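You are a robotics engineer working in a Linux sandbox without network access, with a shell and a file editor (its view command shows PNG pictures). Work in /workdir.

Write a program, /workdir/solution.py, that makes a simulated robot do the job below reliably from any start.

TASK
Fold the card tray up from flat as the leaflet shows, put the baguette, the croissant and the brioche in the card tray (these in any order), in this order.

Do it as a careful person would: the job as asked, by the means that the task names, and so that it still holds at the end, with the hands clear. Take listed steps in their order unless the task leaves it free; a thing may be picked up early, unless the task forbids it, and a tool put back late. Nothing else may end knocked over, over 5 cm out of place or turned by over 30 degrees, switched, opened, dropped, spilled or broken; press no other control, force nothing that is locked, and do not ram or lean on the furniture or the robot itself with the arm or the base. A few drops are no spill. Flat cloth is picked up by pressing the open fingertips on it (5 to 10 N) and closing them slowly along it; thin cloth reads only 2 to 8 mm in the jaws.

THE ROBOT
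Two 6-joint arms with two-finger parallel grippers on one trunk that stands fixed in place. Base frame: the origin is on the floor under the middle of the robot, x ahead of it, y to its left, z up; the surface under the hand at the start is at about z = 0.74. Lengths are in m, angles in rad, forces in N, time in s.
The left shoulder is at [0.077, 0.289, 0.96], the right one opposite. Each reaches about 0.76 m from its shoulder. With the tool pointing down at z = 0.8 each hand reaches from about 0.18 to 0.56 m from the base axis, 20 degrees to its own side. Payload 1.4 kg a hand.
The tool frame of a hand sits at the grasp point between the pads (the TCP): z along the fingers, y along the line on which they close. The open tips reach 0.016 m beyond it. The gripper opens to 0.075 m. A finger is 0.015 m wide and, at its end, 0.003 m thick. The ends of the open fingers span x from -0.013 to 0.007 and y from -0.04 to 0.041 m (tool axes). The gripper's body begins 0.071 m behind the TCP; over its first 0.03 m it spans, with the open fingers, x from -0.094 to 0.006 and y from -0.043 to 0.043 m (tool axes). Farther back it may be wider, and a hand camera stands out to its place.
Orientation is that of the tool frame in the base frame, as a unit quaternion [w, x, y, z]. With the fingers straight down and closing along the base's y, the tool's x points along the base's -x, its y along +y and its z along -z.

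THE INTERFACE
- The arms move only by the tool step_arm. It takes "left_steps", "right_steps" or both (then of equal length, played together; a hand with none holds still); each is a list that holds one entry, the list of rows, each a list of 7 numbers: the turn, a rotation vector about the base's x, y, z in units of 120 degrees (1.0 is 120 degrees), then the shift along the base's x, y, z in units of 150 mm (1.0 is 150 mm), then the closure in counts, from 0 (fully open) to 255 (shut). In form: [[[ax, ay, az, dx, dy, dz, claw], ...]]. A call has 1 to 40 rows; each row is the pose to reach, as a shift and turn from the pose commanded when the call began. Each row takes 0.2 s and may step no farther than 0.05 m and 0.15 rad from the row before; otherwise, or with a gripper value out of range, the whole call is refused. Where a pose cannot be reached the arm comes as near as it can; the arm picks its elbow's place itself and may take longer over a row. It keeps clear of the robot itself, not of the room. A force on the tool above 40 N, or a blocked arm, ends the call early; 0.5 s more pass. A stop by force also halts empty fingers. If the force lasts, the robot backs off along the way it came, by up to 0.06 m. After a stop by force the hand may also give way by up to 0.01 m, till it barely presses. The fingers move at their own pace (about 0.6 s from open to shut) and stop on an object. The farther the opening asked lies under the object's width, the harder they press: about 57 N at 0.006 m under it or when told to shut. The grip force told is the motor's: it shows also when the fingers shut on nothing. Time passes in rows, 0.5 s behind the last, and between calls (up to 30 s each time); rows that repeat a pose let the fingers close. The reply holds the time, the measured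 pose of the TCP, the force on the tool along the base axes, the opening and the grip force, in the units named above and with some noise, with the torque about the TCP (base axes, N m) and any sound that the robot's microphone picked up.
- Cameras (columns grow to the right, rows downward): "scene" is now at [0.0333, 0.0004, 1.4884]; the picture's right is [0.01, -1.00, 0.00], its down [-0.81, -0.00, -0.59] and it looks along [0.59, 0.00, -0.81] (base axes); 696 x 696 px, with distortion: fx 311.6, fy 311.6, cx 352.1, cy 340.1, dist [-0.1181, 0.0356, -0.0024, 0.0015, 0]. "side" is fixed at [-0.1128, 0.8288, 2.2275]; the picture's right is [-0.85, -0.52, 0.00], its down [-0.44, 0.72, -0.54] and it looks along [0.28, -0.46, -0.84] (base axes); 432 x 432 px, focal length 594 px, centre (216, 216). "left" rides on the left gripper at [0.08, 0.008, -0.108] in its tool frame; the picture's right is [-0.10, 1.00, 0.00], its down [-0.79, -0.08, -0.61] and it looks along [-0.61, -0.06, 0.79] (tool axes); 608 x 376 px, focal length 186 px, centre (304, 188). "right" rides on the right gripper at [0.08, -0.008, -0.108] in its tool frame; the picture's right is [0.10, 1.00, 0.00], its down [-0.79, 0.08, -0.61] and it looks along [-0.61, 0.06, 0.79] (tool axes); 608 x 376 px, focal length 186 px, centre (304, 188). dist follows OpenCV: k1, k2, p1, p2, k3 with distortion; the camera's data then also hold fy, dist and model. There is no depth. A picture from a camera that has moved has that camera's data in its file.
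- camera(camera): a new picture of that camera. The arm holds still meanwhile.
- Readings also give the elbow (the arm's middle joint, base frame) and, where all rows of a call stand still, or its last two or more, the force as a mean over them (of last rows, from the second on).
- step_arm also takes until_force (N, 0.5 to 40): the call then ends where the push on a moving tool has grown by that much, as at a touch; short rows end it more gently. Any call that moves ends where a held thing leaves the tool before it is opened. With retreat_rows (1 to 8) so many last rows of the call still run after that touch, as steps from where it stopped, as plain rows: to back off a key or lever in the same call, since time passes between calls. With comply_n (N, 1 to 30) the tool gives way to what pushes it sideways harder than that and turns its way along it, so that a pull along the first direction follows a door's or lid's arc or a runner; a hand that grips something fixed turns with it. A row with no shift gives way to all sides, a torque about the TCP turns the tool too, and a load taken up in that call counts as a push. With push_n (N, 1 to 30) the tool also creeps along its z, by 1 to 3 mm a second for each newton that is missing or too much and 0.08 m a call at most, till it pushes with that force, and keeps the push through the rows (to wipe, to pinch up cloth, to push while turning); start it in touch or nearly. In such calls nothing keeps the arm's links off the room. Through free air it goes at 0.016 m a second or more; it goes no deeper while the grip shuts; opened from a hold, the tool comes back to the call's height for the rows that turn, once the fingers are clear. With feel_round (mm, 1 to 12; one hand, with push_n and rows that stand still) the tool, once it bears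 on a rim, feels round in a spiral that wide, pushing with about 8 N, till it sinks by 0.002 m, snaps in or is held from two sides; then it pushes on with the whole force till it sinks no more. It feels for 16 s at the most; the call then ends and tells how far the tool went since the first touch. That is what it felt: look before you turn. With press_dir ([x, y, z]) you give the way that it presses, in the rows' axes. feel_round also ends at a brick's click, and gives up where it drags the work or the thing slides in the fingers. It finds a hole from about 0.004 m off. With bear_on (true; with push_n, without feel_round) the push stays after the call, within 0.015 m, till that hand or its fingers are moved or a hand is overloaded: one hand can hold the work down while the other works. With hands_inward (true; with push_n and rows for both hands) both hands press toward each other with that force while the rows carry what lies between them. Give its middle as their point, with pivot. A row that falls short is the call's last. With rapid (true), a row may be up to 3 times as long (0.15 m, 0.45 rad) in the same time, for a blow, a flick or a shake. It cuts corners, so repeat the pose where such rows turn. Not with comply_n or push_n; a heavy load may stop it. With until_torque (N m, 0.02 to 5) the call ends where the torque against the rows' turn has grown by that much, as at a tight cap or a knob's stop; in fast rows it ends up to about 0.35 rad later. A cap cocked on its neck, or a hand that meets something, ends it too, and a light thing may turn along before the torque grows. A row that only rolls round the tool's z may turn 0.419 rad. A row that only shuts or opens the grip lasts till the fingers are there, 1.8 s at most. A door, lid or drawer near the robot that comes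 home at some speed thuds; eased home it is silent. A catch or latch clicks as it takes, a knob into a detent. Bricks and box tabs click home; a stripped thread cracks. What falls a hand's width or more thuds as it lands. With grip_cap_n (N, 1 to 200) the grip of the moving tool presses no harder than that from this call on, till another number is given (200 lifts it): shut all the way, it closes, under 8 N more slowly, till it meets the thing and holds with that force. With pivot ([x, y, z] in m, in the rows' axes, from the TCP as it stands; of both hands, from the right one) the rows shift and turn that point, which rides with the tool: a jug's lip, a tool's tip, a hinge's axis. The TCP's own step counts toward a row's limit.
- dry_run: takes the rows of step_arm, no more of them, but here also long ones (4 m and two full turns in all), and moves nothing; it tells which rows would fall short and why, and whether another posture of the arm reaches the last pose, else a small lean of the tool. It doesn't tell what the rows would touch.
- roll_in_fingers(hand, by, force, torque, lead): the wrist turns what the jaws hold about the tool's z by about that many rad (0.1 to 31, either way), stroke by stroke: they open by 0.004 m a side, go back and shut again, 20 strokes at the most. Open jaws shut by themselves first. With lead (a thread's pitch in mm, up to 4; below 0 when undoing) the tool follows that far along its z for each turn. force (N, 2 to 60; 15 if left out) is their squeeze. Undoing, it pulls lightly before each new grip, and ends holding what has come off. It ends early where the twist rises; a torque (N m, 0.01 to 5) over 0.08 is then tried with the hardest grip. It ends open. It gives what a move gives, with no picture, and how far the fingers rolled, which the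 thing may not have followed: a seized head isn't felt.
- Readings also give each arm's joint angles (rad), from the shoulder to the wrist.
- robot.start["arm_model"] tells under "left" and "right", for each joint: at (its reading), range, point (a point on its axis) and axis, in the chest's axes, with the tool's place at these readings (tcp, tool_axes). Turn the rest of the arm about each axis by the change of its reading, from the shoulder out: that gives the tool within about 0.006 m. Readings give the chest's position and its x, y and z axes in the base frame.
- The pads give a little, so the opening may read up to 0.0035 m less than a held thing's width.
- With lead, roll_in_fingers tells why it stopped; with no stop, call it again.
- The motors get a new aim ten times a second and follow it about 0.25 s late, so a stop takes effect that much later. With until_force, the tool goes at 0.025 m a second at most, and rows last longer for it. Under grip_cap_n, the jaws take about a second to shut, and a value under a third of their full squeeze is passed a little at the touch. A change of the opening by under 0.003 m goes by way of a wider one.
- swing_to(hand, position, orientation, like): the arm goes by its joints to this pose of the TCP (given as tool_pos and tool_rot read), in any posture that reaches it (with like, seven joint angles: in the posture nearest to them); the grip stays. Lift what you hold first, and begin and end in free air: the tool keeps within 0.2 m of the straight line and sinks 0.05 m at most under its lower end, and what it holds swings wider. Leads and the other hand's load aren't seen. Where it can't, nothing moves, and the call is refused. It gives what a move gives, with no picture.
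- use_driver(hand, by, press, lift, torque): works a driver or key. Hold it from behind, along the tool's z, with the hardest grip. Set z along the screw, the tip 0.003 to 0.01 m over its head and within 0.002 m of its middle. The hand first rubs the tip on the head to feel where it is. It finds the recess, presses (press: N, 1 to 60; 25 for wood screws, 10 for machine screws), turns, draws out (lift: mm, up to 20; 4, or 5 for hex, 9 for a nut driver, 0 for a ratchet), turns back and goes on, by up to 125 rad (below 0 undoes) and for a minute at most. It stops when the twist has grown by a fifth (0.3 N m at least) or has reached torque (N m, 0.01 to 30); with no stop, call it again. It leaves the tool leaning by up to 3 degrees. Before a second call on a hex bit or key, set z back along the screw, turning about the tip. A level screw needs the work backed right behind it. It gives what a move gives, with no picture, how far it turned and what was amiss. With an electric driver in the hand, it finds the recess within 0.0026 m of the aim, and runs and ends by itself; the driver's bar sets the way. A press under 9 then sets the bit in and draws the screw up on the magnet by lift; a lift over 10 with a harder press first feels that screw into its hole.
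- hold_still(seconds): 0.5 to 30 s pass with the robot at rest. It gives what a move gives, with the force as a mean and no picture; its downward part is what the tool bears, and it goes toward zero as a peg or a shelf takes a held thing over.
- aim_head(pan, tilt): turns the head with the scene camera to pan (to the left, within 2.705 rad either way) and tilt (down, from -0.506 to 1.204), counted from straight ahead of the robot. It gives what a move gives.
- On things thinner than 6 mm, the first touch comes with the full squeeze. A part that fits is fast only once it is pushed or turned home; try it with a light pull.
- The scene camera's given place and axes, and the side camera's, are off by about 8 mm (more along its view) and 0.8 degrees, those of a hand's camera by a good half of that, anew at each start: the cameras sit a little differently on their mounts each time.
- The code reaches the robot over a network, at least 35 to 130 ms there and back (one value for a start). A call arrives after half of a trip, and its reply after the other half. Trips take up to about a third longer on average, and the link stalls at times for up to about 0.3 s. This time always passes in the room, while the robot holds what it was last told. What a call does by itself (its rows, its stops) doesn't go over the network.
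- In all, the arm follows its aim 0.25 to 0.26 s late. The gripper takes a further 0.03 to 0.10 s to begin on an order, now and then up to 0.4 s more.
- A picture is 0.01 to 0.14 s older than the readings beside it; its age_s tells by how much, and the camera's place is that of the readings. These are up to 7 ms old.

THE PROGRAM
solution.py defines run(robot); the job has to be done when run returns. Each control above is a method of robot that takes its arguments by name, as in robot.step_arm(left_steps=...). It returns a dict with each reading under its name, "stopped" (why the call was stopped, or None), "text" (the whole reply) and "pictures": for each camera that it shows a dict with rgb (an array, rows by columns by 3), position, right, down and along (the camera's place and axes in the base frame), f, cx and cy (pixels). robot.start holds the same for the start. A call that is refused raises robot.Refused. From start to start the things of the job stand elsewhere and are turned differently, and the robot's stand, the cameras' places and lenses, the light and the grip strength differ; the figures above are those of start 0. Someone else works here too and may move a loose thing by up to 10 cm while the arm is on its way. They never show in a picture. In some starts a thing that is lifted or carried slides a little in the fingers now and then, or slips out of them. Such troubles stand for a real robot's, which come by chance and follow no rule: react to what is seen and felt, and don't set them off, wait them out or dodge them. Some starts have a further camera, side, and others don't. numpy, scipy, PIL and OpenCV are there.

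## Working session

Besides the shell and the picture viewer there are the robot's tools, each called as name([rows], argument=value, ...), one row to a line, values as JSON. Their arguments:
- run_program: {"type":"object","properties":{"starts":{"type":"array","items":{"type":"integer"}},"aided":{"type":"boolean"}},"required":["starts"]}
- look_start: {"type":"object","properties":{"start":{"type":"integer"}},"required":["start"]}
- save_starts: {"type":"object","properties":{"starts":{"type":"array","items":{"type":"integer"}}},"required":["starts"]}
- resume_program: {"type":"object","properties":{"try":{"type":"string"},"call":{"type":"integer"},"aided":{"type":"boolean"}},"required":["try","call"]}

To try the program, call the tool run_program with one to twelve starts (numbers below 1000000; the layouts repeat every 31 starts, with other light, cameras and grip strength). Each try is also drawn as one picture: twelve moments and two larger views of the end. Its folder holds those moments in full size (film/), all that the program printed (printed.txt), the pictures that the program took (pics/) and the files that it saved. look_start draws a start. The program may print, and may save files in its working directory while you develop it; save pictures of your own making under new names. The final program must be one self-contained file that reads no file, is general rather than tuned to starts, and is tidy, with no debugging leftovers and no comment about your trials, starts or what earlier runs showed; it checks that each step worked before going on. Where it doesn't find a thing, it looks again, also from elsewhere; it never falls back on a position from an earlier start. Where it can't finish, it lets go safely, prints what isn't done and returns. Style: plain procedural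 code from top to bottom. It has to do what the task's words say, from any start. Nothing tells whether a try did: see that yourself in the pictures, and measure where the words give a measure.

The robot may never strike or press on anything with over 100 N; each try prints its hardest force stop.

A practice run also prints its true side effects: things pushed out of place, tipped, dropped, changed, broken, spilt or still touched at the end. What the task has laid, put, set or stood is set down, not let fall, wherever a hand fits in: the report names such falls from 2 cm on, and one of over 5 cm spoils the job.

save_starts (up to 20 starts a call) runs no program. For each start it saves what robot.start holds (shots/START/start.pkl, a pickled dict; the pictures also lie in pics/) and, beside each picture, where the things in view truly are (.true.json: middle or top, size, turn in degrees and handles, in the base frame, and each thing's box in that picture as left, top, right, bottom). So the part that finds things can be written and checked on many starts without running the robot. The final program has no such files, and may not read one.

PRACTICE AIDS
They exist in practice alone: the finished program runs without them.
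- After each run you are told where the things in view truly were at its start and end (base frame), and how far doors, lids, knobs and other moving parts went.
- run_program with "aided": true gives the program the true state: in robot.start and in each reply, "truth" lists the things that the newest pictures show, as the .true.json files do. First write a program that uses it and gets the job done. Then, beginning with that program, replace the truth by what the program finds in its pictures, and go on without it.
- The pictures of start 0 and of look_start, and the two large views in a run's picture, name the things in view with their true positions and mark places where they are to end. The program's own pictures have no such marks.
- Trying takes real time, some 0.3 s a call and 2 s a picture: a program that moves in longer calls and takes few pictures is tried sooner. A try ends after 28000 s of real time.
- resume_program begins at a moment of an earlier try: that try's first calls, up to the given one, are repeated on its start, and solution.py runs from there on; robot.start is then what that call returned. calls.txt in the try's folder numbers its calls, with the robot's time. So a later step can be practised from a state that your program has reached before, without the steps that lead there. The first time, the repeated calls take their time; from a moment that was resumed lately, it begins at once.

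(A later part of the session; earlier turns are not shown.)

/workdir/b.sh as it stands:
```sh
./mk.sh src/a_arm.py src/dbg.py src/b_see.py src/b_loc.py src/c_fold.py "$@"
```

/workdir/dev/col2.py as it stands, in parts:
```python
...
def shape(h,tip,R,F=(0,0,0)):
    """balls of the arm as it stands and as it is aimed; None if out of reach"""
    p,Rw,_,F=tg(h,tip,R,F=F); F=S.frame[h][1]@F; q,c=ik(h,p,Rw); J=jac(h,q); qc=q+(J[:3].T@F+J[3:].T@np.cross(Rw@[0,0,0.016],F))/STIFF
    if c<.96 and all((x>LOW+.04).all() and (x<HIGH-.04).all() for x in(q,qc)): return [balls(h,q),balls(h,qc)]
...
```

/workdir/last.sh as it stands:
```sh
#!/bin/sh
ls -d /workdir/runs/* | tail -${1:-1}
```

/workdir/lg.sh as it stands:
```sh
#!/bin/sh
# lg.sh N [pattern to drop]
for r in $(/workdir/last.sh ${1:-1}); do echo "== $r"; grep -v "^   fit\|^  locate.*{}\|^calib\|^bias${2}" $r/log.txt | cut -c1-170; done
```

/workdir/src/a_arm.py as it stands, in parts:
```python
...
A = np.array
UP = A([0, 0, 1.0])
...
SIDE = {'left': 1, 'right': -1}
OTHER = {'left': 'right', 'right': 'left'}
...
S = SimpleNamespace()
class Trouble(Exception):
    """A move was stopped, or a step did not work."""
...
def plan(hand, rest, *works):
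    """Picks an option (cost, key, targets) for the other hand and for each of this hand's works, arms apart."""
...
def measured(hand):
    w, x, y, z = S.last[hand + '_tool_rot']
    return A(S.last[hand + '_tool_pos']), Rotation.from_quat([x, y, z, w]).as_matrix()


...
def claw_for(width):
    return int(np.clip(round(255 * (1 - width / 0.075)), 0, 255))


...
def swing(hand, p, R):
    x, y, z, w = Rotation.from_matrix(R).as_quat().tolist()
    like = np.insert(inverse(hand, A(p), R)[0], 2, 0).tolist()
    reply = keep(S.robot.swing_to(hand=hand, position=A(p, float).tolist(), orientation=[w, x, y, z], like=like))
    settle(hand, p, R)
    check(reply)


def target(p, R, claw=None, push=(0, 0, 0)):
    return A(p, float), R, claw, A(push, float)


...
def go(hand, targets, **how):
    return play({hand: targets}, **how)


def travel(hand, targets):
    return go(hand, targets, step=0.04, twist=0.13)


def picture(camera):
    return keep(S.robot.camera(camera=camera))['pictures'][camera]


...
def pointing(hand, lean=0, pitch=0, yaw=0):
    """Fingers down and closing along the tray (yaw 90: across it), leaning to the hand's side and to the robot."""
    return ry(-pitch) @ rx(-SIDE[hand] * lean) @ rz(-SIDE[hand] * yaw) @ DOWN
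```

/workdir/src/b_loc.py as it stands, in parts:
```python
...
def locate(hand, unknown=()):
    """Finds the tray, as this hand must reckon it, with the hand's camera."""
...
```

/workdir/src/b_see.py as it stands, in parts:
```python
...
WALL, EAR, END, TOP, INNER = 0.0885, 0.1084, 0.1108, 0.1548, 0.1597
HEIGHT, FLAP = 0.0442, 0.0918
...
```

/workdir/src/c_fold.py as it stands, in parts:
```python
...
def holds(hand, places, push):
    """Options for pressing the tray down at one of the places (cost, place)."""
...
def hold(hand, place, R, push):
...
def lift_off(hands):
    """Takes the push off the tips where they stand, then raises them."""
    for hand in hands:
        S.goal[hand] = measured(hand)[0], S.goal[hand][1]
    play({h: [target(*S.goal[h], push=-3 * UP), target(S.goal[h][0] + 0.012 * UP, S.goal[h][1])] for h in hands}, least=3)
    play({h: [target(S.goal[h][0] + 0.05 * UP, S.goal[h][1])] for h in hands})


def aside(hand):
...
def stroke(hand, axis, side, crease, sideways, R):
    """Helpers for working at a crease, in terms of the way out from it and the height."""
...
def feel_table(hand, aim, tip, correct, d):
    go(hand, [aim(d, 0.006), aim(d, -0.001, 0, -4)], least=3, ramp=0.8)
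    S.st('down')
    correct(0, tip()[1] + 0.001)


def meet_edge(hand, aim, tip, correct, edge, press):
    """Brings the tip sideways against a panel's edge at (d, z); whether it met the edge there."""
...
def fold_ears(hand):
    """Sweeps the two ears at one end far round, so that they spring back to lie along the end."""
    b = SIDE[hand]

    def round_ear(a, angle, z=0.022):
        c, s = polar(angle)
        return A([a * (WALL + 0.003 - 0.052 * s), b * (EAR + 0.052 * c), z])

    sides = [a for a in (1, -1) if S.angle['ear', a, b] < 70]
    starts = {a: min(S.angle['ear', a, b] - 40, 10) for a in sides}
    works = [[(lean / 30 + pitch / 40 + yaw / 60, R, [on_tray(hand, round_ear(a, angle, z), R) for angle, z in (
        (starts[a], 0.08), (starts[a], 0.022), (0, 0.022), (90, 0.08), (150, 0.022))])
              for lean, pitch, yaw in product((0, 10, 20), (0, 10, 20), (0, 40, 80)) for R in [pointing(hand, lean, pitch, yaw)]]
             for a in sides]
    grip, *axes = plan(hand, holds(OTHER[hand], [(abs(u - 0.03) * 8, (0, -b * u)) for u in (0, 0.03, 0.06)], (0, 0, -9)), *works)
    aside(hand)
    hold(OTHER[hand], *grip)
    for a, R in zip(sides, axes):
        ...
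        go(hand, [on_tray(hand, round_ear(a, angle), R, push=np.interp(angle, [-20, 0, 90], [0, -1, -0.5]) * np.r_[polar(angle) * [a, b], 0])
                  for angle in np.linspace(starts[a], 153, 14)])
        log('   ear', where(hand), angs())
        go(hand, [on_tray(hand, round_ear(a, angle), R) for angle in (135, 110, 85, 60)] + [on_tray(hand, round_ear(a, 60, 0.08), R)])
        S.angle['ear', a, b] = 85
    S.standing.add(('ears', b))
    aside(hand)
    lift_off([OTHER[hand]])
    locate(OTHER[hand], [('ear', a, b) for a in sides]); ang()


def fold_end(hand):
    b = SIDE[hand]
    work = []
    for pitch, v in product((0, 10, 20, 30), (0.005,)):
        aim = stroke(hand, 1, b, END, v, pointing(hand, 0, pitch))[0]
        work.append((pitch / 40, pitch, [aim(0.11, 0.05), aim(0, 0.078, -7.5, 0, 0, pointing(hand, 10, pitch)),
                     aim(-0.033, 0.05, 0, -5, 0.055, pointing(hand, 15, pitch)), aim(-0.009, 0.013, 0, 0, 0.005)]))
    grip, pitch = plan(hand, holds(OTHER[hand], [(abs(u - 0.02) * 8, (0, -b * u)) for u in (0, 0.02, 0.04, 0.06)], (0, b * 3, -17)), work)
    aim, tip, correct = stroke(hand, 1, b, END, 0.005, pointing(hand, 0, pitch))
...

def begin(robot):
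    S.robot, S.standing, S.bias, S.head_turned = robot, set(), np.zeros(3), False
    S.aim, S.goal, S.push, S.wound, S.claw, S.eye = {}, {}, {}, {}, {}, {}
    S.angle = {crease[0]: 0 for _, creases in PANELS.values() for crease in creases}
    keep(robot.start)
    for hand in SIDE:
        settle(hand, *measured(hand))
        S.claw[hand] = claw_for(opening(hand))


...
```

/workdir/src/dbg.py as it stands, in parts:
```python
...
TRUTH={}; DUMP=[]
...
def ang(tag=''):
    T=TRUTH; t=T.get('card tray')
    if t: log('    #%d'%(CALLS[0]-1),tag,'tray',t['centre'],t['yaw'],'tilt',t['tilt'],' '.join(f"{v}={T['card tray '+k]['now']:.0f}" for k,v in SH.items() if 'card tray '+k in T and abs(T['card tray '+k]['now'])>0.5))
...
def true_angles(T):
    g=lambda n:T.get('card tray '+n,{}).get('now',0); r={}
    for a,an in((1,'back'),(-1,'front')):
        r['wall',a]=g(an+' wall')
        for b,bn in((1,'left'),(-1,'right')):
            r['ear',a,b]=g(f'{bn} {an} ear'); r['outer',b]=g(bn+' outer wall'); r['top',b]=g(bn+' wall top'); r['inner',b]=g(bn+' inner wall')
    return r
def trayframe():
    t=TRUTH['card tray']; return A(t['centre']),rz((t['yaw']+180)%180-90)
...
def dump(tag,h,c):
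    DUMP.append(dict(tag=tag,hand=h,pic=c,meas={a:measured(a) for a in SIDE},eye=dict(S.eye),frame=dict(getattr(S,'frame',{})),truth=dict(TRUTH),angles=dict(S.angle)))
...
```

View /workdir/start0/pics/000_scene.png

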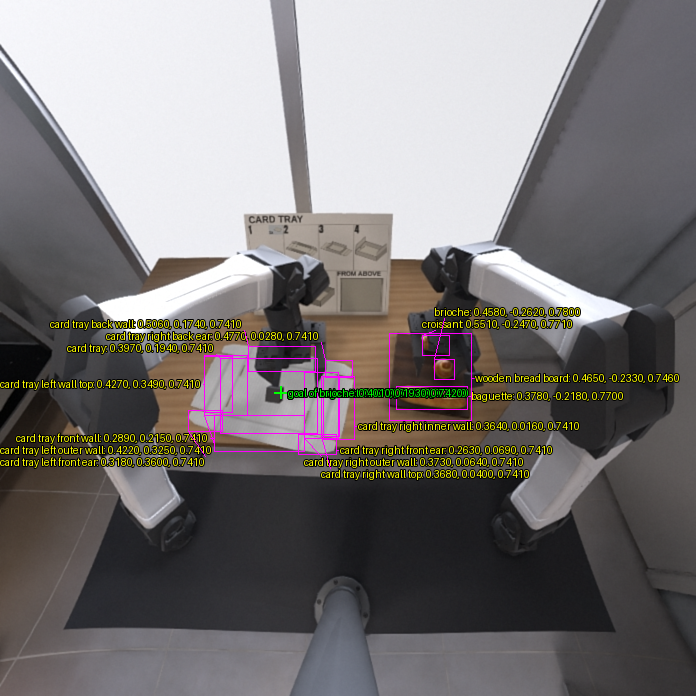

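```bash
cd /workdir; python3 dev/ov.py 045_start1 2>&1 | tail -30; cat dev/mont.py; cat dev/ov.py; ls runs/045_start1 runs/045_start1/pics | head -80
```

```text
11 scene None 
12 locate right [ 0.4188 -0.0365  0.837 ]
13 locate left [0.4221 0.2512 0.8363]
14 scene None 
15 locate right [0.3591 0.0626 0.8131]
16 locate left [0.4905 0.2968 0.8469]
17 locate right [0.362  0.0626 0.8044]
18 locate right [0.3889 0.0676 0.8109]
19 locate left [0.4239 0.2775 0.8548]
20 locate left [0.341  0.2761 0.848 ]
21 locate right [0.3995 0.0618 0.8124]
22 locate left [0.3905 0.1546 0.8148]
23 locate right [ 0.413  -0.0643  0.8536]
24 locate left [0.4047 0.1398 0.8162]
25 scene None 
26 locate left [0.416  0.154  0.8165]
27 locate right [ 0.3938 -0.1103  0.8049]
28 flap right [ 0.3992 -0.0115  0.8333]
29 flap right [ 0.3975 -0.0184  0.7903]
30 flap right [ 0.395  -0.0297  0.7596]
31 flap right [ 0.4004 -0.0106  0.7731]
32 locate left [0.4047 0.1503 0.8149]
33 locate right [0.3958 0.0474 0.8083]
34 locate left [0.4103 0.3123 0.8056]
35 flap left [0.402  0.2081 0.8294]
36 flap left [0.3996 0.2106 0.7889]
37 flap left [0.3965 0.223  0.7658]
38 flap left [0.4035 0.2092 0.7675]
39 locate right [0.3834 0.0519 0.81  ]
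40 scene None 
import sys,glob,cv2,numpy as np
# usage: mont.py run cam first count x0 y0 w h scale cols
run=sys.argv[1]; run=sorted(glob.glob('/workdir/runs/*'))[-1] if run=='-' else glob.glob(f'/workdir/runs/{run}*')[0]
cam=sys.argv[2]; a,n,x0,y0,w,h=map(int,sys.argv[3:9]); sc=float(sys.argv[9]); cols=int(sys.argv[10])
fs=sorted(glob.glob(f'{run}/pics/*_{cam}.png'),key=lambda f:int(f.split('/')[-1].split('_')[0]))[a:]; fs=fs[:n]; ims=[]
for f in fs:
    im=cv2.resize(cv2.imread(f)[y0:y0+h,x0:x0+w],None,fx=sc,fy=sc,interpolation=cv2.INTER_CUBIC); cv2.putText(im,f.split('/')[-1][:-4],(3,14),0,.5,(0,0,255),1); ims.append(im)
while len(ims)%cols: ims.append(ims[0]*0)
cv2.imwrite('/workdir/v/a.png',np.vstack([np.hstack(ims[i:i+cols]) for i in range(0,len(ims),cols)]))
import sys,pickle,glob; sys.path.insert(0,'/workdir')
exec(open('/workdir/solution.py').read())
run=glob.glob(f'/workdir/runs/{sys.argv[1]}*')[0]; D=pickle.load(open(run+'/dump.pkl','rb'))
if len(sys.argv)==2:
    for i,d in enumerate(D): print(i,d['tag'],d['hand'],d['meas'][d['hand']][0] if d['hand'] else '')
    sys.exit()
ims=[]
for i in map(int,sys.argv[2:]):
    d=D[i]; h=d['hand']; c=d['pic']; im=c['rgb'][...,::-1].copy(); p,R=d['meas'][h]; Rh,th=d['eye'][h]; o,T=D[i+1]['frame'][h]
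    RT=(Rh@R.T@T,T.T@(p+R@th-o)); P,N,_=samples({('wall',1),('wall',-1)})
    for q in project(c,P,RT): cv2.circle(im,(int(q[0]),int(q[1])),1,(0,0,255),-1)
    cv2.putText(im,f'{i} {h}',(3,14),0,.5,(0,0,255),1); ims.append(im)
if len(ims)%2: ims.append(ims[0]*0)
cv2.imwrite('/workdir/v/a.png',np.vstack([np.hstack(ims[i:i+2]) for i in range(0,len(ims),2)]))
runs/045_start1:
calls.txt
dump.pkl
film
film.png
log.txt
pics
printed.txt
solution.py

runs/045_start1/pics:
000_left.json
000_left.png
000_right.json
000_right.png
000_scene.json
000_scene.png
000_side.json
000_side.png
003_scene.json
003_scene.png
007_left.json
007_left.png
009_left.json
009_left.png
011_left.json
011_left.png
016_right.json
016_right.png
019_right.json
019_right.png
021_right.json
021_right.png
023_left.json
023_left.png
034_scene.json
034_scene.png
038_right.json
038_right.png
046_left.json
046_left.png
077_right.json
077_right.png
081_scene.json
081_scene.png
084_right.json
084_right.png
086_left.json
086_left.png
096_scene.json
096_scene.png
098_right.json
098_right.png
101_left.json
101_left.png
110_scene.json
110_scene.png
114_right.json
114_right.png
121_left.json
121_left.png
154_right.json
154_right.png
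157_right.json
157_right.png
164_left.json
164_left.png
170_left.json
170_left.png
178_right.json
178_right.png
182_left.json
182_left.png
189_right.json
189_right.png
197_left.json
197_left.png
200_scene.json
200_scene.png
203_left.json
```

View /workdir/runs/045_start1/film.png

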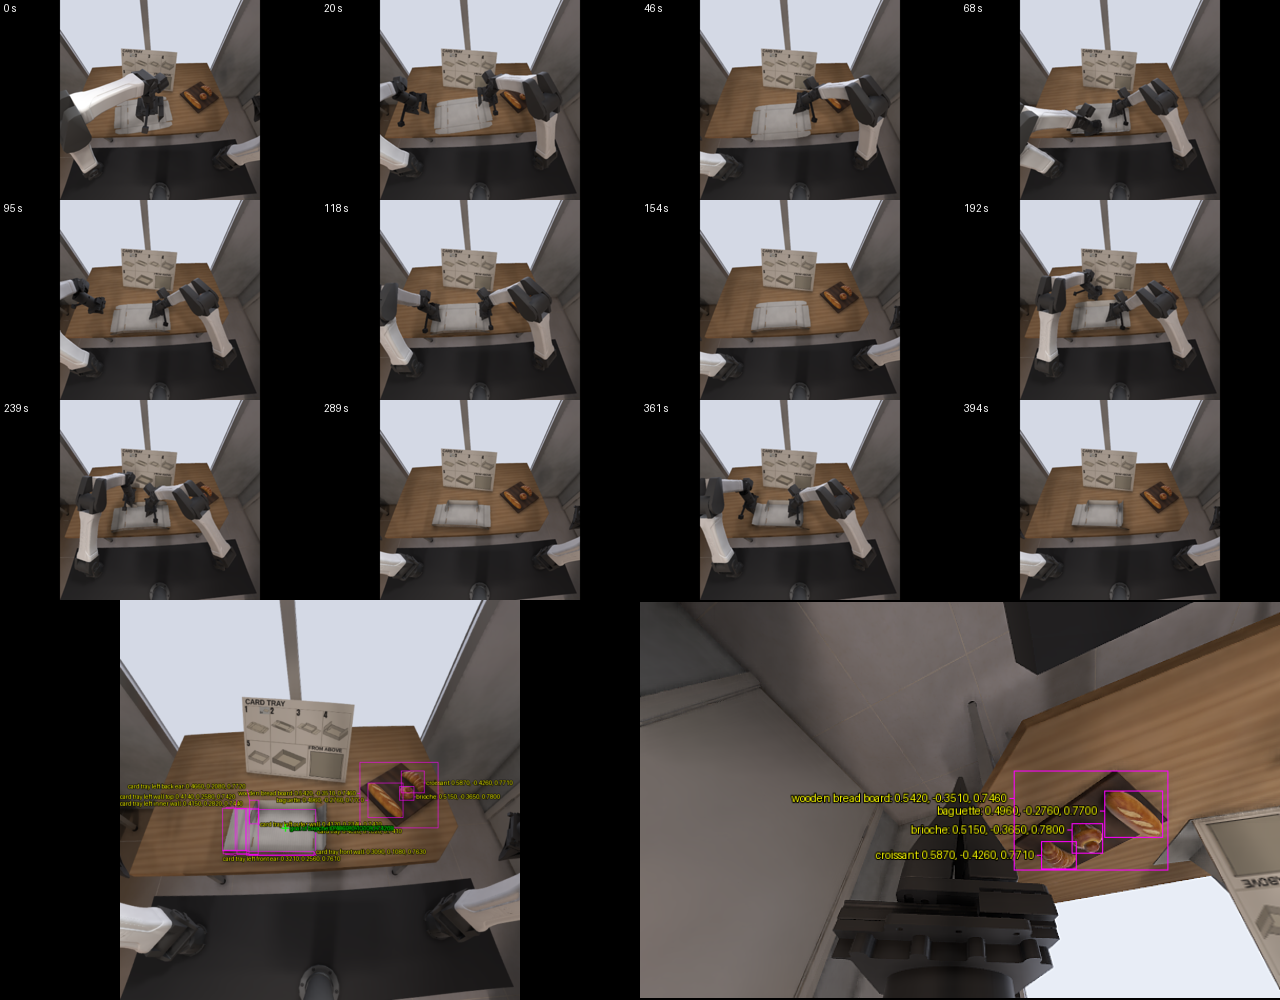

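```bash
cd /workdir; cat > dev/show.py <<'E'
import sys,pickle,glob,cv2,numpy as np
run=glob.glob(f'/workdir/runs/{sys.argv[1]}*')[0]; D=pickle.load(open(run+'/dump.pkl','rb'))
ims=[]
for i in map(int,sys.argv[2:]):
    d=D[i]; im=d['pic']['rgb'][...,::-1].copy()
    if im.shape[0]>400: im=cv2.resize(im[250:438,150:454],None,fx=2,fy=2,interpolation=cv2.INTER_CUBIC)
    cv2.putText(im,f"{i} {d['tag']} {d['hand']}",(3,14),0,.5,(0,0,255),1); ims.append(im)
if len(ims)%2: ims.append(ims[0]*0)
cv2.imwrite('/workdir/v/a.png',np.vstack([np.hstack(ims[i:i+2]) for i in range(0,len(ims),2)]))
E
python3 dev/show.py 045_start1 26 27 28 29 31 32
```

```text
(no output)
```

View /workdir/v/a.png

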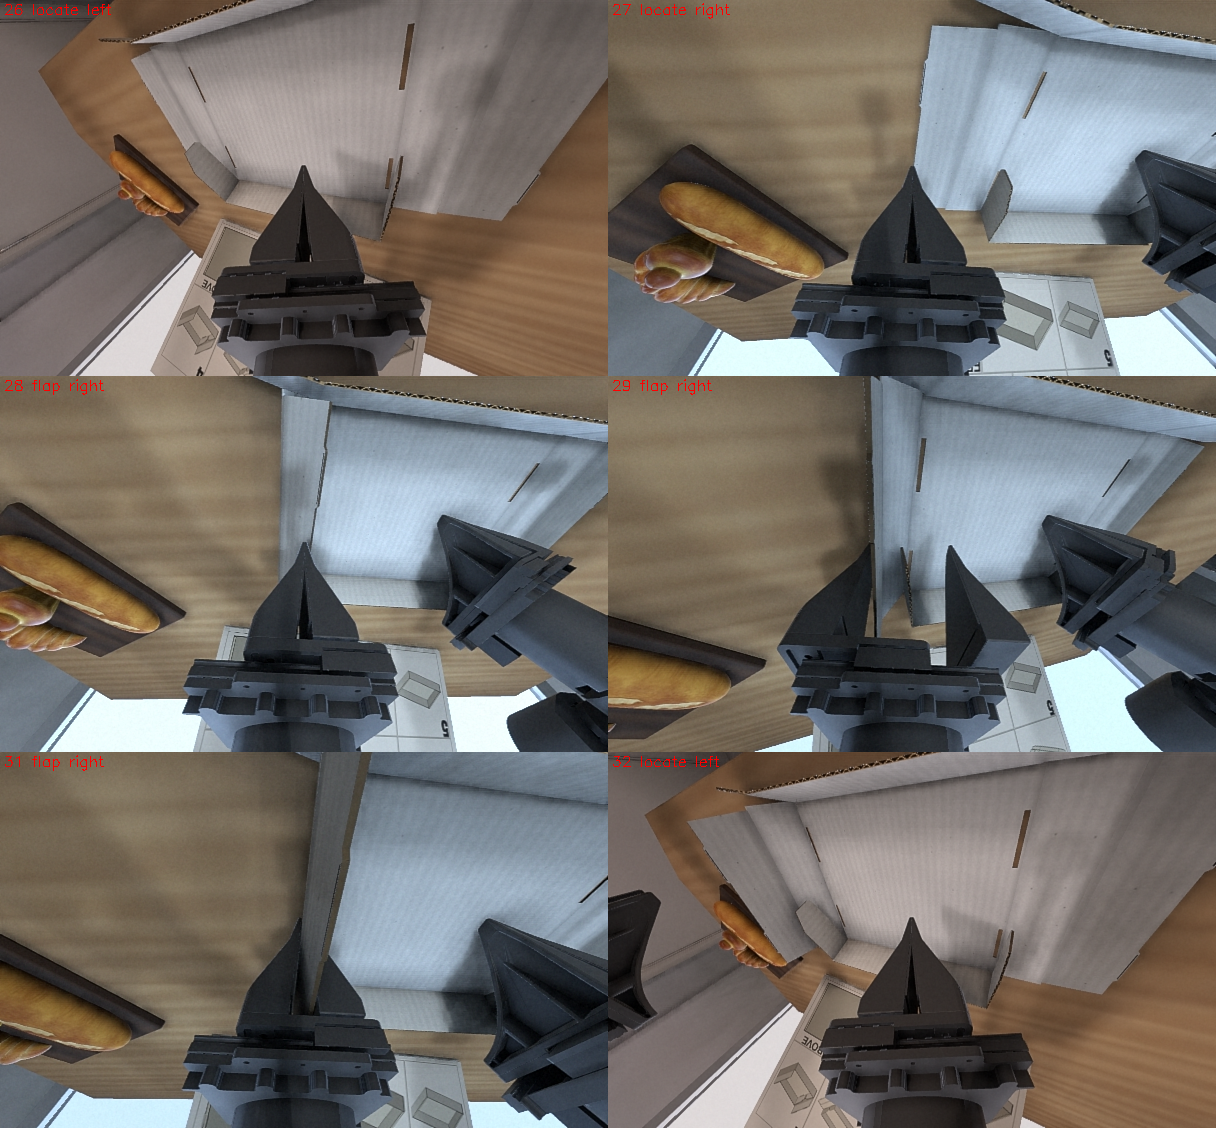

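```bash
cd /workdir; python3 - <<'E'
import pickle
D=pickle.load(open('runs/045_start1/dump.pkl','rb'))
for k,v in D[32]['truth'].items(): print(k,{a:b for a,b in v.items() if a not in('name','box')})
E
tail -5 runs/045_start1/calls.txt | cut -c1-300; cat runs/045_start1/printed.txt
```

```text
card tray {'centre': [0.402, 0.101, 0.741], 'size': [0.221, 0.177, 0.002], 'yaw': -94.0, 'tilt': 0, 'foot_top_z': [0.74, 0.742]}
baguette {'centre': [0.496, -0.276, 0.77], 'size': [0.044, 0.18, 0.037], 'yaw': -59.0, 'tilt': 0, 'foot_top_z': [0.752, 0.789]}
card tray inside {'top': [0.406, 0.101, 0.742], 'size': [0.182, 0.151], 'yaw': -94.0}
croissant {'centre': [0.587, -0.426, 0.771], 'size': [0.051, 0.111, 0.037], 'yaw': -59.0, 'tilt': 0, 'foot_top_z': [0.752, 0.789]}
brioche {'centre': [0.515, -0.365, 0.78], 'size': [0.055, 0.055, 0.056], 'yaw': -59.0, 'tilt': 0, 'foot_top_z': [0.752, 0.808]}
card tray front wall {'centre': [0.31, 0.108, 0.763], 'moves': 'turns', 'axis': [0.07, 1.0, 0.0], 'pivot': [0.314, 0.108, 0.741], 'now': 78.8, 'shut_open': [90.0, 0.0]}
card tray right front ear {'centre': [0.292, -0.039, 0.76], 'handles': [[0.284, -0.074, 0.755]], 'moves': 'turns', 'axis': [-0.19, 0.01, 0.98], 'pivot': [0.302, 0.0, 0.763], 'now': -10.1, 'shut_open': [90.0, 0.0]}
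card tray right outer wall {'centre': [0.393, -0.024, 0.758], 'moves': 'turns', 'axis': [-1.0, 0.07, 0.0], 'pivot': [0.394, -0.009, 0.741], 'now': 49.2, 'shut_open': [90.0, 0.0]}
card tray right wall top {'centre': [0.392, -0.039, 0.777], 'moves': 'turns', 'axis': [-1.0, 0.07, 0.0], 'pivot': [0.392, -0.038, 0.774], 'now': 27.6, 'shut_open': [90.0, 0.0]}
card tray right inner wall {'centre': [0.391, -0.044, 0.8], 'handles': [[0.391, -0.046, 0.814]], 'moves': 'turns', 'axis': [-1.0, 0.07, 0.0], 'pivot': [0.392, -0.039, 0.779], 'now': 1.2, 'shut_open': [90.0, 0.0]}
card tray left front ear {'centre': [0.321, 0.256, 0.761], 'handles': [[0.326, 0.292, 0.757]], 'moves': 'turns', 'axis': [0.19, -0.01, -0.98], 'pivot': [0.318, 0.216, 0.763], 'now': 0.9, 'shut_open': [90.0, 0.0]}
card tray left outer wall {'centre': [0.412, 0.234, 0.741], 'moves': 'turns', 'axis': [1.0, -0.07, 0.0], 'pivot': [0.41, 0.212, 0.741], 'now': 0.2, 'shut_open': [90.0, 0.0]}
card tray left wall top {'centre': [0.414, 0.258, 0.741], 'moves': 'turns', 'axis': [1.0, -0.07, 0.0], 'pivot': [0.414, 0.256, 0.741], 'now': 0.0, 'shut_open': [90.0, 0.0]}
card tray back wall {'centre': [0.497, 0.094, 0.762], 'moves': 'turns', 'axis': [-0.07, -1.0, 0.0], 'pivot': [0.49, 0.095, 0.741], 'now': 73.5, 'shut_open': [90.0, 0.0]}
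card tray right back ear {'centre': [0.451, -0.016, 0.772], 'handles': [[0.414, -0.018, 0.778]], 'moves': 'turns', 'axis': [-0.28, 0.02, -0.96], 'pivot': [0.489, -0.014, 0.763], 'now': 82.9, 'shut_open': [90.0, 0.0]}
card tray left inner wall {'centre': [0.416, 0.282, 0.741], 'handles': [[0.417, 0.296, 0.741]], 'moves': 'turns', 'axis': [1.0, -0.07, 0.0], 'pivot': [0.414, 0.26, 0.741], 'now': -0.1, 'shut_open': [90.0, 0.0]}
card tray left back ear {'centre': [0.467, 0.208, 0.772], 'handles': [[0.43, 0.213, 0.779]], 'moves': 'turns', 'axis': [0.28, -0.02, 0.96], 'pivot': [0.505, 0.202, 0.763], 'now': 86.2, 'shut_open': [90.0, 0.0]}
wooden bread board {'centre': [0.542, -0.351, 0.746], 'size': [0.24, 0.21, 0.012], 'yaw': -59.0, 'tilt': 0, 'foot_top_z': [0.74, 0.752]}
card tray leaflet {'centre': [0.735, 0.046, 0.873], 'size': [0.42, 0.193, 0.265], 'yaw': -101.0, 'tilt': 0, 'foot_top_z': [0.74, 1.005]}
248 387.1 s step_arm
249 387.2 s camera
250 389.4 s step_arm
251 393.4 s step_arm
252 393.5 s camera
```

```bash
cd /workdir; python3 - <<'E'
import re
s=open('src/c_fold.py').read()
a=s.index('def fold_end(hand):'); b=s.index('def begin(robot):')
new='''def follow(hand, aim, tip, path, push, **shape):
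    """Takes the tip through the places (d, z), pushing the harder the farther it stays behind."""
    push = A(push, float)
    for place in A(path) / 1000:
        go(hand, [aim(*place, *push, **shape)], least=2)
        S.st(place * 1000)
        push = np.clip(push + (place - tip()) * [100, 200], -7, 7)
    return push


def fold_end(hand):
    b = SIDE[hand]
    work = []
    for pitch, v in product((0, 10, 20, 30), (0.005,)):
        aim = stroke(hand, 1, b, END, v, pointing(hand, 0, pitch))[0]
        work.append((pitch / 40, pitch, [aim(0.11, 0.05), aim(0, 0.078, -4, 0, 0, pointing(hand, 10, pitch)),
                     aim(-0.033, 0.05, 0, -5, 0.055, pointing(hand, 15, pitch)), aim(-0.009, 0.013, 0, 0, 0.005)]))
    grip, pitch = plan(hand, holds(OTHER[hand], [(abs(u - 0.02) * 8, (0, -b * u)) for u in (0, 0.02, 0.04, 0.06)], (0, b * 3, -17)), work)
    aim, tip, correct = stroke(hand, 1, b, END, 0.005, pointing(hand, 0, pitch))
    aside(hand)
    hold(OTHER[hand], *grip)
    travel(hand, [aim(0.1, 0.11), aim(0.1, 0.05)])
    locate(hand)
    feel_table(hand, aim, tip, correct, FLAP + 0.012)
    for press in (2, 3, 4):
        if meet_edge(hand, aim, tip, correct, (FLAP, 0), press):
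            break
        go(hand, [aim(tip()[0], 0.03), aim(FLAP + 0.016, 0.03)])
    else:
        raise Trouble('an end does not come up')
    st = S.st
    correct(0.7 * (tip()[0] - FLAP), 0)
    for x in ((0.0918,0.001,-6.5,0),(0.091,0.005,-7,1),(0.0895,0.012,-7,2)),((0.087,0.02,-6,1.5),),((0.082,0.029,-4.5,1),),((0.075,0.037,-3.5,0),),((0.065,0.042,-3,0),):
        go(hand,[aim(*y) for y in x]); st('rat')
    go(hand,[aim(0.085,0.035),aim(0.105,0.03),aim(0.105,0.004)]); st('free')
    leaned=pointing(hand,15,pitch)
    go(hand,[aim(0.102,0.003,axes=leaned)]); st('free')
    follow(hand,aim,tip,[(91,4),(85,12),(79,25),(68,40),(52,54),(34,64),(14,70),(-5,70)],(-3,0),axes=leaned)
    go(hand,[aim(0.03,0.068,axes=leaned),aim(0.06,0.06,axes=leaned)]); st('free')
    go(hand,[aim(0.06,0.056,width=0.055,axes=leaned)],least=4); st('free'); dump('flap',hand,picture(hand))
    follow(hand,aim,tip,[(35,57),(20,61),(6,67),(-7,69),(-17,66),(-25,58),(-29,48),(-30,38),(-29,29)],(-1.5,0),width=0.055,axes=leaned)
    dump('flap',hand,picture(hand))
    for d,z,w,lean in ((-0.026,0.023,0.045,10),(-0.02,0.019,0.033,5),(-0.014,0.016,0.02,0)):
        go(hand,[aim(d,z,0,-4 if w>0.03 else -2,w,pointing(hand,lean,pitch))],least=3); st(w)
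    dump('flap',hand,picture(hand))
    q=aim(-0.0085,0.014,0,0,0.007); go(hand,[(q[0],q[1],255,q[3])],least=4); st('shut'); dump('flap',hand,picture(hand))
    go(hand,[(q[0],q[1],claw_for(0.025),q[3])],least=3); st('open')
    go(hand,[target(q[0]+0.07*UP,q[1])]); st('up'); aside(hand); lift_off([OTHER[hand]]); dump('locate',OTHER[hand],picture(OTHER[hand]))
    S.angle.update({(name, b): 90 for name in ('outer', 'top', 'inner')}); ang()


'''
s=s[:a]+new+s[b:]
s=s.replace("starts = {a: min(S.angle['ear', a, b] - 40, 10) for a in sides}","starts = {a: -65 for a in sides}")
s=s.replace("    locate(OTHER[hand], [('ear', a, b) for a in sides]); ang()","    locate(OTHER[hand]); ang()")
open('src/c_fold.py','w').write(s)
E
cat >> src/dbg.py <<'E'

def resume(robot):
    begin(robot)
    for h in SIDE: swing(h, measured(h)[0]+0.01*UP, measured(h)[1])
    dump('scene',None,picture('scene'))
    S.angle=true_angles(TRUTH); S.tray=trayframe(); S.frame={h:S.tray for h in SIDE}
    S.standing={('wall',a) for a in (1,-1) if S.angle['wall',a]>30}|{('ears',b) for b in (1,-1) if S.angle['ear',1,b]>30}
    ang('resumed')
E
cat > src/m_r.py <<'E'
def main(robot):
    resume(robot)
    fold_ears('left'); fold_ears('right'); fold_end('right'); fold_end('left')
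E
./b.sh src/m_r.py; sed -n 125,130p runs/045_start1/calls.txt
```

```text
125 219.0 s step_arm
126 220.2 s step_arm
127 220.3 s camera
128 222.9 s step_arm
129 224.3 s step_arm
130 224.4 s camera
```

resume_program(try="045_start1", call=127, aided=true)

```text
start 1: the program ran to its end; ended at 271 s after 38 calls; force stops 0; side effects: none; picture: runs/046_start1/film.png
truly, at the start (base frame, m): card tray middle [0.413, 0.098, 0.741], turned -84.0 degrees; baguette middle [0.496, -0.276, 0.77], turned -59.0 degrees; card tray inside top [0.417, 0.098, 0.742], turned -84.0 degrees; croissant middle [0.587, -0.426, 0.771], turned -59.0 degrees; brioche middle [0.515, -0.365, 0.78], turned -59.0 degrees; card tray front wall middle [0.303, 0.086, 0.741], turned to 0.0 degrees (shut 90.0, open 0.0); card tray right front ear middle [0.32, -0.061, 0.741], turned to 0.0 degrees (shut 90.0, open 0.0); card tray right outer wall middle [0.427, -0.035, 0.741], turned to 0.0 degrees (shut 90.0, open 0.0); card tray right wall top middle [0.43, -0.059, 0.741], turned to 0.0 degrees (shut 90.0, open 0.0); card tray right inner wall middle [0.432, -0.083, 0.741], turned to 0.0 degrees (shut 90.0, open 0.0); card tray left front ear middle [0.289, 0.233, 0.741], turned to 0.0 degrees (shut 90.0, open 0.0); card tray left outer wall middle [0.4, 0.23, 0.741], turned to 0.0 degrees (shut 90.0, open 0.0); card tray left wall top middle [0.397, 0.254, 0.741], turned to 0.0 degrees (shut 90.0, open 0.0); card tray back wall middle [0.523, 0.109, 0.741], turned to 0.0 degrees (shut 90.0, open 0.0); card tray right back ear middle [0.537, -0.038, 0.741], turned to 0.0 degrees (shut 90.0, open 0.0); card tray left inner wall middle [0.394, 0.278, 0.741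], turned to 0.0 degrees (shut 90.0, open 0.0)
truly, at the end (base frame, m): card tray middle [0.386, 0.102, 0.741], turned -82.0 degrees; baguette middle [0.496, -0.276, 0.77], turned -59.0 degrees; card tray inside top [0.39, 0.103, 0.742], turned -82.0 degrees; croissant middle [0.587, -0.426, 0.771], turned -59.0 degrees; brioche middle [0.515, -0.365, 0.78], turned -59.0 degrees; card tray front wall middle [0.297, 0.09, 0.763], turned to 87.3 degrees (shut 90.0, open 0.0); card tray left outer wall middle [0.368, 0.234, 0.741], turned to 0.0 degrees (shut 90.0, open 0.0); card tray left front ear middle [0.281, 0.237, 0.762], turned to 4.2 degrees (shut 90.0, open 0.0); card tray left wall top middle [0.365, 0.258, 0.741], turned to -0.1 degrees (shut 90.0, open 0.0); card tray back wall middle [0.479, 0.115, 0.762], turned to 76.3 degrees (shut 90.0, open 0.0); card tray right front ear middle [0.311, -0.057, 0.761], turned to -9.4 degrees (shut 90.0, open 0.0); card tray left inner wall middle [0.362, 0.282, 0.741], turned to 0.1 degrees (shut 90.0, open 0.0); card tray right inner wall middle [0.411, -0.077, 0.742], turned to -0.0 degrees (shut 90.0, open 0.0); card tray left back ear middle [0.454, 0.26, 0.762], turned to 7.9 degrees (shut 90.0, open 0.0); card tray right wall top middle [0.407, -0.054, 0.741], turned to 0.4 degrees (shut 90.0, open 0.0); card tray right outer wall middle [0.404, -0.03, 0.741], turned to 0.4 degrees (shut 90.0, open 0.0)
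truly, parts that move: card tray front wall turns from 90 (shut) to 0 (open) degrees: 0 at the start, -0.1 to 147.4 on the way, 87.3 at the end; card tray right front ear turns from 90 (shut) to 0 (open) degrees: 0 at the start, -24 to 0.6 on the way, -9.4 at the end; card tray right outer wall turns from 90 (shut) to 0 (open) degrees: 0 at the start, -0.1 to 0.7 on the way, 0.4 at the end; card tray right wall top turns from 90 (shut) to 0 (open) degrees: 0 at the start, 0 to 0.5 on the way, 0.4 at the end; card tray right inner wall turns from 90 (shut) to 0 (open) degrees: 0 at the start, 0 to 0 on the way, -0 at the end; card tray left front ear turns from 90 (shut) to 0 (open) degrees: 0 at the start, -24 to 20.5 on the way, 4.2 at the end; card tray left outer wall turns from 90 (shut) to 0 (open) degrees: 0 at the start, -0.1 to 0.2 on the way, 0 at the end; card tray left wall top turns from 90 (shut) to 0 (open) degrees: 0 at the start, -0.2 to 0.5 on the way, -0.1 at the end
TROUBLE the tray is not where it was
```

```bash
cd /workdir; ./lg.sh 1
```

```text
== /workdir/runs/046_start1
    #3 resumed tray [0.387, 0.11, 0.741] -89.0 tilt 0 F=87 B=76 RFe=-10 LFe=-10
plan -0.21 [ 0.    -0.03   0.001] [25.  0.  0.] [array([0., 0., 0.]), array([0., 0., 0.])]
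hold [  1.5 -32.1   1.8] [-5.1, -4.0, 8.2]
   ear [76.8 63.5 23.4] F=87 B=93 RFe=-10 LFe=-10 LBe=8
   ear [-94.1 117.5  30.5] F=93 B=76 LFe=20
    #34  tray [0.386, 0.102, 0.741] -82.0 tilt 0 F=87 B=76 RFe=-9 LFe=4 LBe=8
plan -1.22 [0.    0.03  0.001] [-25.   0.   0.] [array([ 10., -20.,   2.]), array([10.,  0.,  0.])]
TROUBLE the tray is not where it was
```

```bash
cd /workdir; cat runs/046_start1/log.txt; python3 dev/ov.py 046; cat dev/v1.py; grep -n "def fold_ears" -A32 runs/043_start1/solution.py; cat runs/043_start1/log.txt | tail -20
```

```text
    #3 resumed tray [0.387, 0.11, 0.741] -89.0 tilt 0 F=87 B=76 RFe=-10 LFe=-10
plan -0.21 [ 0.    -0.03   0.001] [25.  0.  0.] [array([0., 0., 0.]), array([0., 0., 0.])]
calib right [-0.0008  0.0014  0.0018]
   fit 258 286 0.001 [ 2.4 -1.8  1.8] [-1.9 -0.7  1.8] [ 1. -1. -2.  0.]
  locate right [0.3877 0.1072 0.7373] [-2.4  1.8 -0.8] {}
hold [  1.5 -32.1   1.8] [-5.1, -4.0, 8.2]
calib left [-0.0019  0.0002  0.0004]
   fit 159 200 0.003 [-0.6 -1.4 -1.9] [-0.5 -0.4 -0. ] [-0.  0.  0.  0.]
  locate left [0.3904 0.1103 0.7403] [0.6 1.4 2.9] {}
   ear [76.8 63.5 23.4] F=87 B=93 RFe=-10 LFe=-10 LBe=8
   fit 236 277 0.0 [  0.2   0.1 -11.9] [59.3  3.4  1.9] [ 1.  2. -0.  0.  2.]
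  locate left [0.3677 0.1058 0.7395] [ 0.5  1.2 14.8] {}
   ear [-94.1 117.5  30.5] F=93 B=76 LFe=20
   fit 241 299 0.006 [ 0.2  0.5 -6.8] [-0.9  6.  -1.7] [-5.  2.  4. -1.  4.]
  locate right [0.3841 0.1002 0.7392] [-2.5  1.4  6. ] {}
    #34  tray [0.386, 0.102, 0.741] -82.0 tilt 0 F=87 B=76 RFe=-9 LFe=4 LBe=8
plan -1.22 [0.    0.03  0.001] [-25.   0.   0.] [array([ 10., -20.,   2.]), array([10.,  0.,  0.])]
   fit 158 223 0.18 [3.8 4.  5.9] [-17.6  22.4 -36.7] [ -2.  -5.  -2.  -1. -10.]
TROUBLE the tray is not where it was
0 scene None 
1 locate right [0.3832 0.0667 0.8182]
2 locate left [0.4243 0.2805 0.8465]
3 locate left [0.3417 0.2776 0.8487]
4 locate right [0.3951 0.0613 0.8114]
5 locate left [0.3513 0.1461 0.814 ]
import sys,pickle,glob,time
for f in ('a_arm','dbg','b_see'): exec(open(f'/workdir/src/{f}.py').read())
def true_angles(T):
    g=lambda n:T.get('card tray '+n,{}).get('now',0); r={}
    for a,an in((1,'back'),(-1,'front')):
        r['wall',a]=g(an+' wall')
        for b,bn in((1,'left'),(-1,'right')):
            r['ear',a,b]=g(f'{bn} {an} ear'); r['outer',b]=g(bn+' outer wall'); r['top',b]=g(bn+' wall top'); r['inner',b]=g(bn+' inner wall')
    return r
if __name__=='__main__':
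  run=glob.glob(f'/workdir/runs/{sys.argv[1]}*')[0]; D=pickle.load(open(run+'/dump.pkl','rb')); ims=[]; rng=np.random.default_rng(0)
  for i in list(map(int,sys.argv[2:])) or range(len(D)):
    d=D[i]; h=d['hand']; c=d['pic']
    if d['tag']!='locate': continue
    TRUTH.update(d['truth']); p,R=d['meas'][h]; Rh,th=d['eye'][h]; o0,T0=trayframe(); out=[]; print(i,h)
    for k in range(3):
        o=o0+k*rng.normal(0,.005,3)*[1,1,.4]; T=rz(k*rng.normal(0,1.5))@T0
        S.angle={n:a+(abs(a)>3)*k*rng.normal(0,4) for n,a in true_angles(d['truth']).items()}
        t0=time.time(); v=fit_tray(c,(Rh@R.T@T,T.T@(p+R@th-o)),T.T@(p-o),[.04]*3+[.008]*3,40)
        out.append(v and np.round((v[1]+v[0].T@Rh@(TIP-th))*1000,1))
    print('      tip',*out,np.round(T0.T@(p+R@TIP-o0)*1000,1),'%.1fs'%(time.time()-t0))
    im=c['rgb'][...,::-1].copy(); (v,an),seen=S.dbg
    for n in PANELS: cv2.polylines(im,[np.int32(project(c,folded(n,an),v)*16)],True,(0,255,0),1,shift=4)
    for q in seen: cv2.circle(im,(int(q[0]),int(q[1])),1,(0,0,255),-1)
    cv2.putText(im,f'{i} {h}',(3,14),0,.5,(0,0,255),1); ims.append(im)
  ims=ims[-6:]
  if len(ims)%2: ims.append(ims[0]*0)
  cv2.imwrite('/workdir/v/a.png',np.vstack([np.hstack(ims[i:i+2]) for i in range(0,len(ims),2)]))cat: runs/043_start1/log.txt: No such file or directory
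```

```bash
cd /workdir; grep -n -i "def .*ear" -A24 runs/043_start1/solution.py | head -70; cut -c1-170 runs/043_start1/printed.txt | tail -32; python3 dev/show.py 046 2 3
```

```text
65:def bearing(x, y):
66-    return (np.degrees(np.arctan2(y, x)) + 60) % 360 - 60
67-
68-
69-def rx(angle):
70-    c, s = polar(angle)
71-    return A([[1, 0, 0], [0, c, -s], [0, s, c]])
72-
73-
74-def ry(angle):
75-    c, s = polar(angle)
76-    return A([[c, 0, s], [0, 1, 0], [-s, 0, c]])
77-
78-
79-def rz(angle):
80-    c, s = polar(angle)
81-    return A([[c, -s, 0], [s, c, 0], [0, 0, 1]])
82-
83-
84-def yaw_of(R):
85-    return np.degrees(np.arctan2(R[1, 0], R[0, 0]))
86-
87-
88-def links(hand, joints):
89-    """Axes and origin of the forearm, the two wrist links and the tool."""
--
529:def ear(h,sv):
530-    s=SIDE[h]; g=OTHER[h]; r=0.052; name=f"{h} {'back' if sv>0 else 'front'} ear"
531:    def place(a,z=0.022): c,n=polar(a); return A([sv*(H+0.003-r*n),s*(EAR+r*c),z])
532-    work=[(l/30+p/40,(l,p),[on_tray(h,place(a,z),along(h,l,p)) for a,z in((-75,.08),(-75,.022),(0,.022),(90,.08),(150,.022))]) for l,p in product((0,10,20,30),(0,10,20,30))]
533-    (l,p),grip=best_pair(h,work,holds(g,[(abs(u-.03)*8,A([0,-s*u,0.001])) for u in(0,.03,.06)],(0,0,-8))); R=along(h,l,p)
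534-    aside(h); hold(g,*grip)
535-    travel(h,[on_tray(h,A([sv*0.04,s*0.17,0.09]),R,255)]); locate(h)
536-    go(h,[on_tray(h,place(-75,0.075),R),on_tray(h,place(-75),R)])
537-    go(h,[on_tray(h,place(a),R,push=np.interp(a,[-20,0,90],[0,1,.5])*A([-sv*polar(a)[0],-s*polar(a)[1],0])) for a in range(-65,161,15)]); print('  ',name,where(h),now(name),now(NAME[sv]))
538-    go(h,[on_tray(h,place(a),R) for a in range(140,60,-20)]+[on_tray(h,place(60,0.075),R)]); print('  ',name,now(name),now(NAME[sv]))
539-    let_go(g); ang()
540-FLAP=0.0918
541-def flap(h):
542-    s=SIDE[h]; g=OTHER[h]; n=A([0,s,0.])
543-    def pose(d,z,fn=0,fz=0,w=0,lean=0,pitch=None):
544-        return on_tray(h,n*(END+d)+[v,0,z],along(h,lean,p if pitch is None else pitch),claw_for(w),n*fn+UP*fz,TIP+[0,-s*(w/2+0.0025),0])
545-    v=0.005
546-    work=[(k/40,k,[pose(*x,pitch=k) for x in((0.1,0.05),(0,0.078,-7.5,0,0,10),(-0.033,0.05,0,-5,0.055,15),(-0.009,0.013,0,0,0.005,0))]) for k in(0,10,20,30)]
547-    p,grip=best_pair(h,work,holds(g,[(abs(u-.02)*8,A([0,-s*u,0.001])) for u in(0,.02,.04,.06)],(0,s*3,-17)))
548-    def dz(w=0): q=tip_on_tray(h,TIP+[0,-s*(w/2+0.0025),0]); return s*q[1]-END,q[2]
549:    def st(tag): F=felt(h); print('  ',tag,np.round(A(dz(opening(h)))*1000,1),A([s*F[1],F[2]]).round(1),opening(h),[now(h+' '+k) for k in('outer wall','wall top','inner wall','front ear','back ear')],now('front wall'),now('back wall'))
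550-    aside(h); hold(g,*grip)
551-    travel(h,[pose(0.1,0.1),pose(0.1,0.05)]); locate(h); touch(h,pose,FLAP+0.012,TIP)
552-    go(h,[pose(FLAP+0.016,0.006)],least=3); go(h,[pose(FLAP+0.01,0.002),pose(FLAP+0.005,0,-.5,-.5),pose(FLAP,0,-3,-1)],ramp=0.6,least=2); go(h,[pose(FLAP,0,-6,-1)],ramp=1.2); st('push')
553-    def edge(a,fn,fz,e=0.001): return pose(*(FLAP*polar(a)-[0,e]),fn,fz)
554-    go(h,[edge(*x) for x in((1,-6.5,0),(4,-7,1),(10,-7,2),(18,-7,1.5),(27,-6,1),(37,-5,0),(50,-4,-0.5,0.004),(63,-3,-1,0.008),(75,-2.5,-1,0.012))]); st('75')
555-    go(h,[edge(88,-2,-1,0.014)]); st('88'); dump('flap',h,picture(h))
556-    def over(a,f,w,lean,r=0.033,x=-0.001): t=polar(a+90); return pose(*([x,0.044]+r*polar(a)+0.001*polar(a-90)),*(f*t),w,lean)
557-    for x in ((95,3,0,5),(105,7,0,8),(125,6,0,10),(145,5,0.03,13),(170,4,0.055,15)): go(h,[over(*x)],least=3); st(x[0])
558-    dump('flap',h,picture(h)); picture('scene')
559-    for x in ((185,6,0.05,15),(200,7,0.045,13)): go(h,[over(*x)],least=3); st(x[0])
560-    dump('flap',h,picture(h))
561-    for d,z,w,lean in ((-0.033,0.027,0.033,10),(-0.028,0.021,0.027,7),(-0.02,0.016,0.018,4),(-0.013,0.014,0.011,1)):
562-        go(h,[pose(d,z,0,-4 if w>0.02 else -2,w,lean)],least=3); st(w)
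563-    q=pose(-0.0085,0.013,0,0,0.007,0); go(h,[(q[0],q[1],255,q[3])],least=4); st('shut'); dump('flap',h,picture(h))
564-    go(h,[(q[0],q[1],claw_for(0.025),q[3])],least=3); st('open')
565-    go(h,[target(q[0]+0.07*UP,q[1])]); st('up'); let_go(g); S.state.add(('flap',s)); ang()
566-def begin(robot):
567-    S.robot=robot; S.aim,S.goal,S.push,S.wound,S.claw,S.eye,S.angle={},{},{},{},{},{},{}; S.state=set(); keep(robot.start)
568-    for h in SIDE: settle(h,*measured(h)); S.claw[h]=claw_for(opening(h))
569-def run(robot):
570-    try: main(robot)
571-    except Trouble as e: print('TROUBLE',e)
572-    flush()
   right back ear [ 76.5 -59.2  27.1] 171.5 85.1
   right back ear 87.6 84.8
     tray [0.408, 0.091, 0.741] -91.0 tilt 0 F=61 B=85 RBe=88 LFe=87 LBe=90
plan 29 (10, 0) [0.    0.03  0.001] [-25.   0.   0.]
hold [-0.8 32.4  1.5] [0.3, -0.3, 8.8]
  locate  r 31 0.15 o [0.3963 0.084  0.7468] rot [-1.3 -1.  -2.2]
   right front ear [-74.4 -59.5  21.5] 172.0 58.2
   right front ear 87.7 58.2
     tray [0.408, 0.092, 0.741] -91.0 tilt 0 F=58 B=85 RFe=88 RBe=87 LFe=87 LBe=90
plan 24 0 [0.    0.04  0.001] [-25.   0.   0.]
hold [-2.5 41.6  1.3] [1.9, 3.0, 16.3]
  locate  r 19 0.16 o [0.3943 0.0836 0.7435] rot [-2.1 -0.8 -1.8]
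   down [   0.6 -220.2   -1. ] -8.0
   push [68.9  2.5] [-0.5  0.2] 0.0 [0.1, 0.3, -0.0, 87.5, 87.4] 58.2 84.8
   75 [ 7.2 78.1] [ 0.3 -0.3] 0.0 [0.1, 0.3, -0.0, 87.5, 87.4] 58.2 84.8
   88 [-7.  78.8] [ 0.3 -0.6] 0.0 [0.1, 0.3, -0.0, 87.5, 87.4] 58.2 84.8
   95 [-17.1  74.2] [0.1 2.9] 0.0 [0.1, 0.3, -0.0, 87.5, 87.4] 58.2 84.8
   105 [-37.2  75.6] [-0.1  1.9] 0.0 [0.1, 0.3, -0.0, 87.5, 87.4] 58.2 84.8
   125 [-40.1  70.7] [-0.7 -1.6] 0.0 [0.1, 0.3, -0.0, 87.5, 87.4] 58.2 84.8
   145 [-32.8  50.1] [0.  2.1] 0.0299 [0.1, 0.3, -0.0, 80.5, 87.4] 58.2 84.8
   170 [-28.1  34.3] [0.4 2.2] 0.0551 [0.1, 0.3, -0.0, 68.2, 87.4] 58.2 84.8
   185 [-23.7  22.8] [-0.2 -1.3] 0.05 [0.1, 0.3, -0.0, 68.2, 87.4] 58.2 84.8
   200 [-9.5 10.1] [ 0.3 -1. ] 0.0451 [0.1, 0.3, -0.0, 68.2, 87.4] 58.2 84.8
   0.033 [-25.1  16.1] [-0.2 -1. ] 0.033 [0.1, 0.3, -0.0, 68.2, 87.4] 58.2 84.8
   0.027 [-20.6   8.9] [-0.  -0.6] 0.027 [0.1, 0.3, -0.0, 68.2, 87.4] 58.2 84.8
   0.018 [-17.2  11.8] [ 0.2 -1. ] 0.018 [0.1, 0.3, -0.0, 68.2, 87.4] 58.2 84.8
   0.011 [-10.7  10.7] [ 0.2 -1.3] 0.0111 [0.1, 0.3, -0.0, 68.2, 87.4] 58.2 84.8
   shut [-6.1 11.3] [ 0.3 -0.2] 0.0003 [0.1, 0.3, -0.0, 68.3, 87.4] 58.2 84.4
   open [-16.2   9.3] [0.2 1.3] 0.0253 [0.1, 0.3, -0.0, 68.3, 87.4] 58.2 84.3
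   up [-15.8  79.1] [0.5 3.3] 0.0253 [0.1, 0.3, -0.0, 68.3, 87.4] 58.2 84.3
     tray [0.406, 0.092, 0.741] -91.0 tilt 0 F=58 B=84 RFe=68 RBe=87 LFe=87 LBe=90
     tray [0.406, 0.092, 0.741] -91.0 tilt 0 F=58 B=84 RFe=68 RBe=87 LFe=87 LBe=90
```

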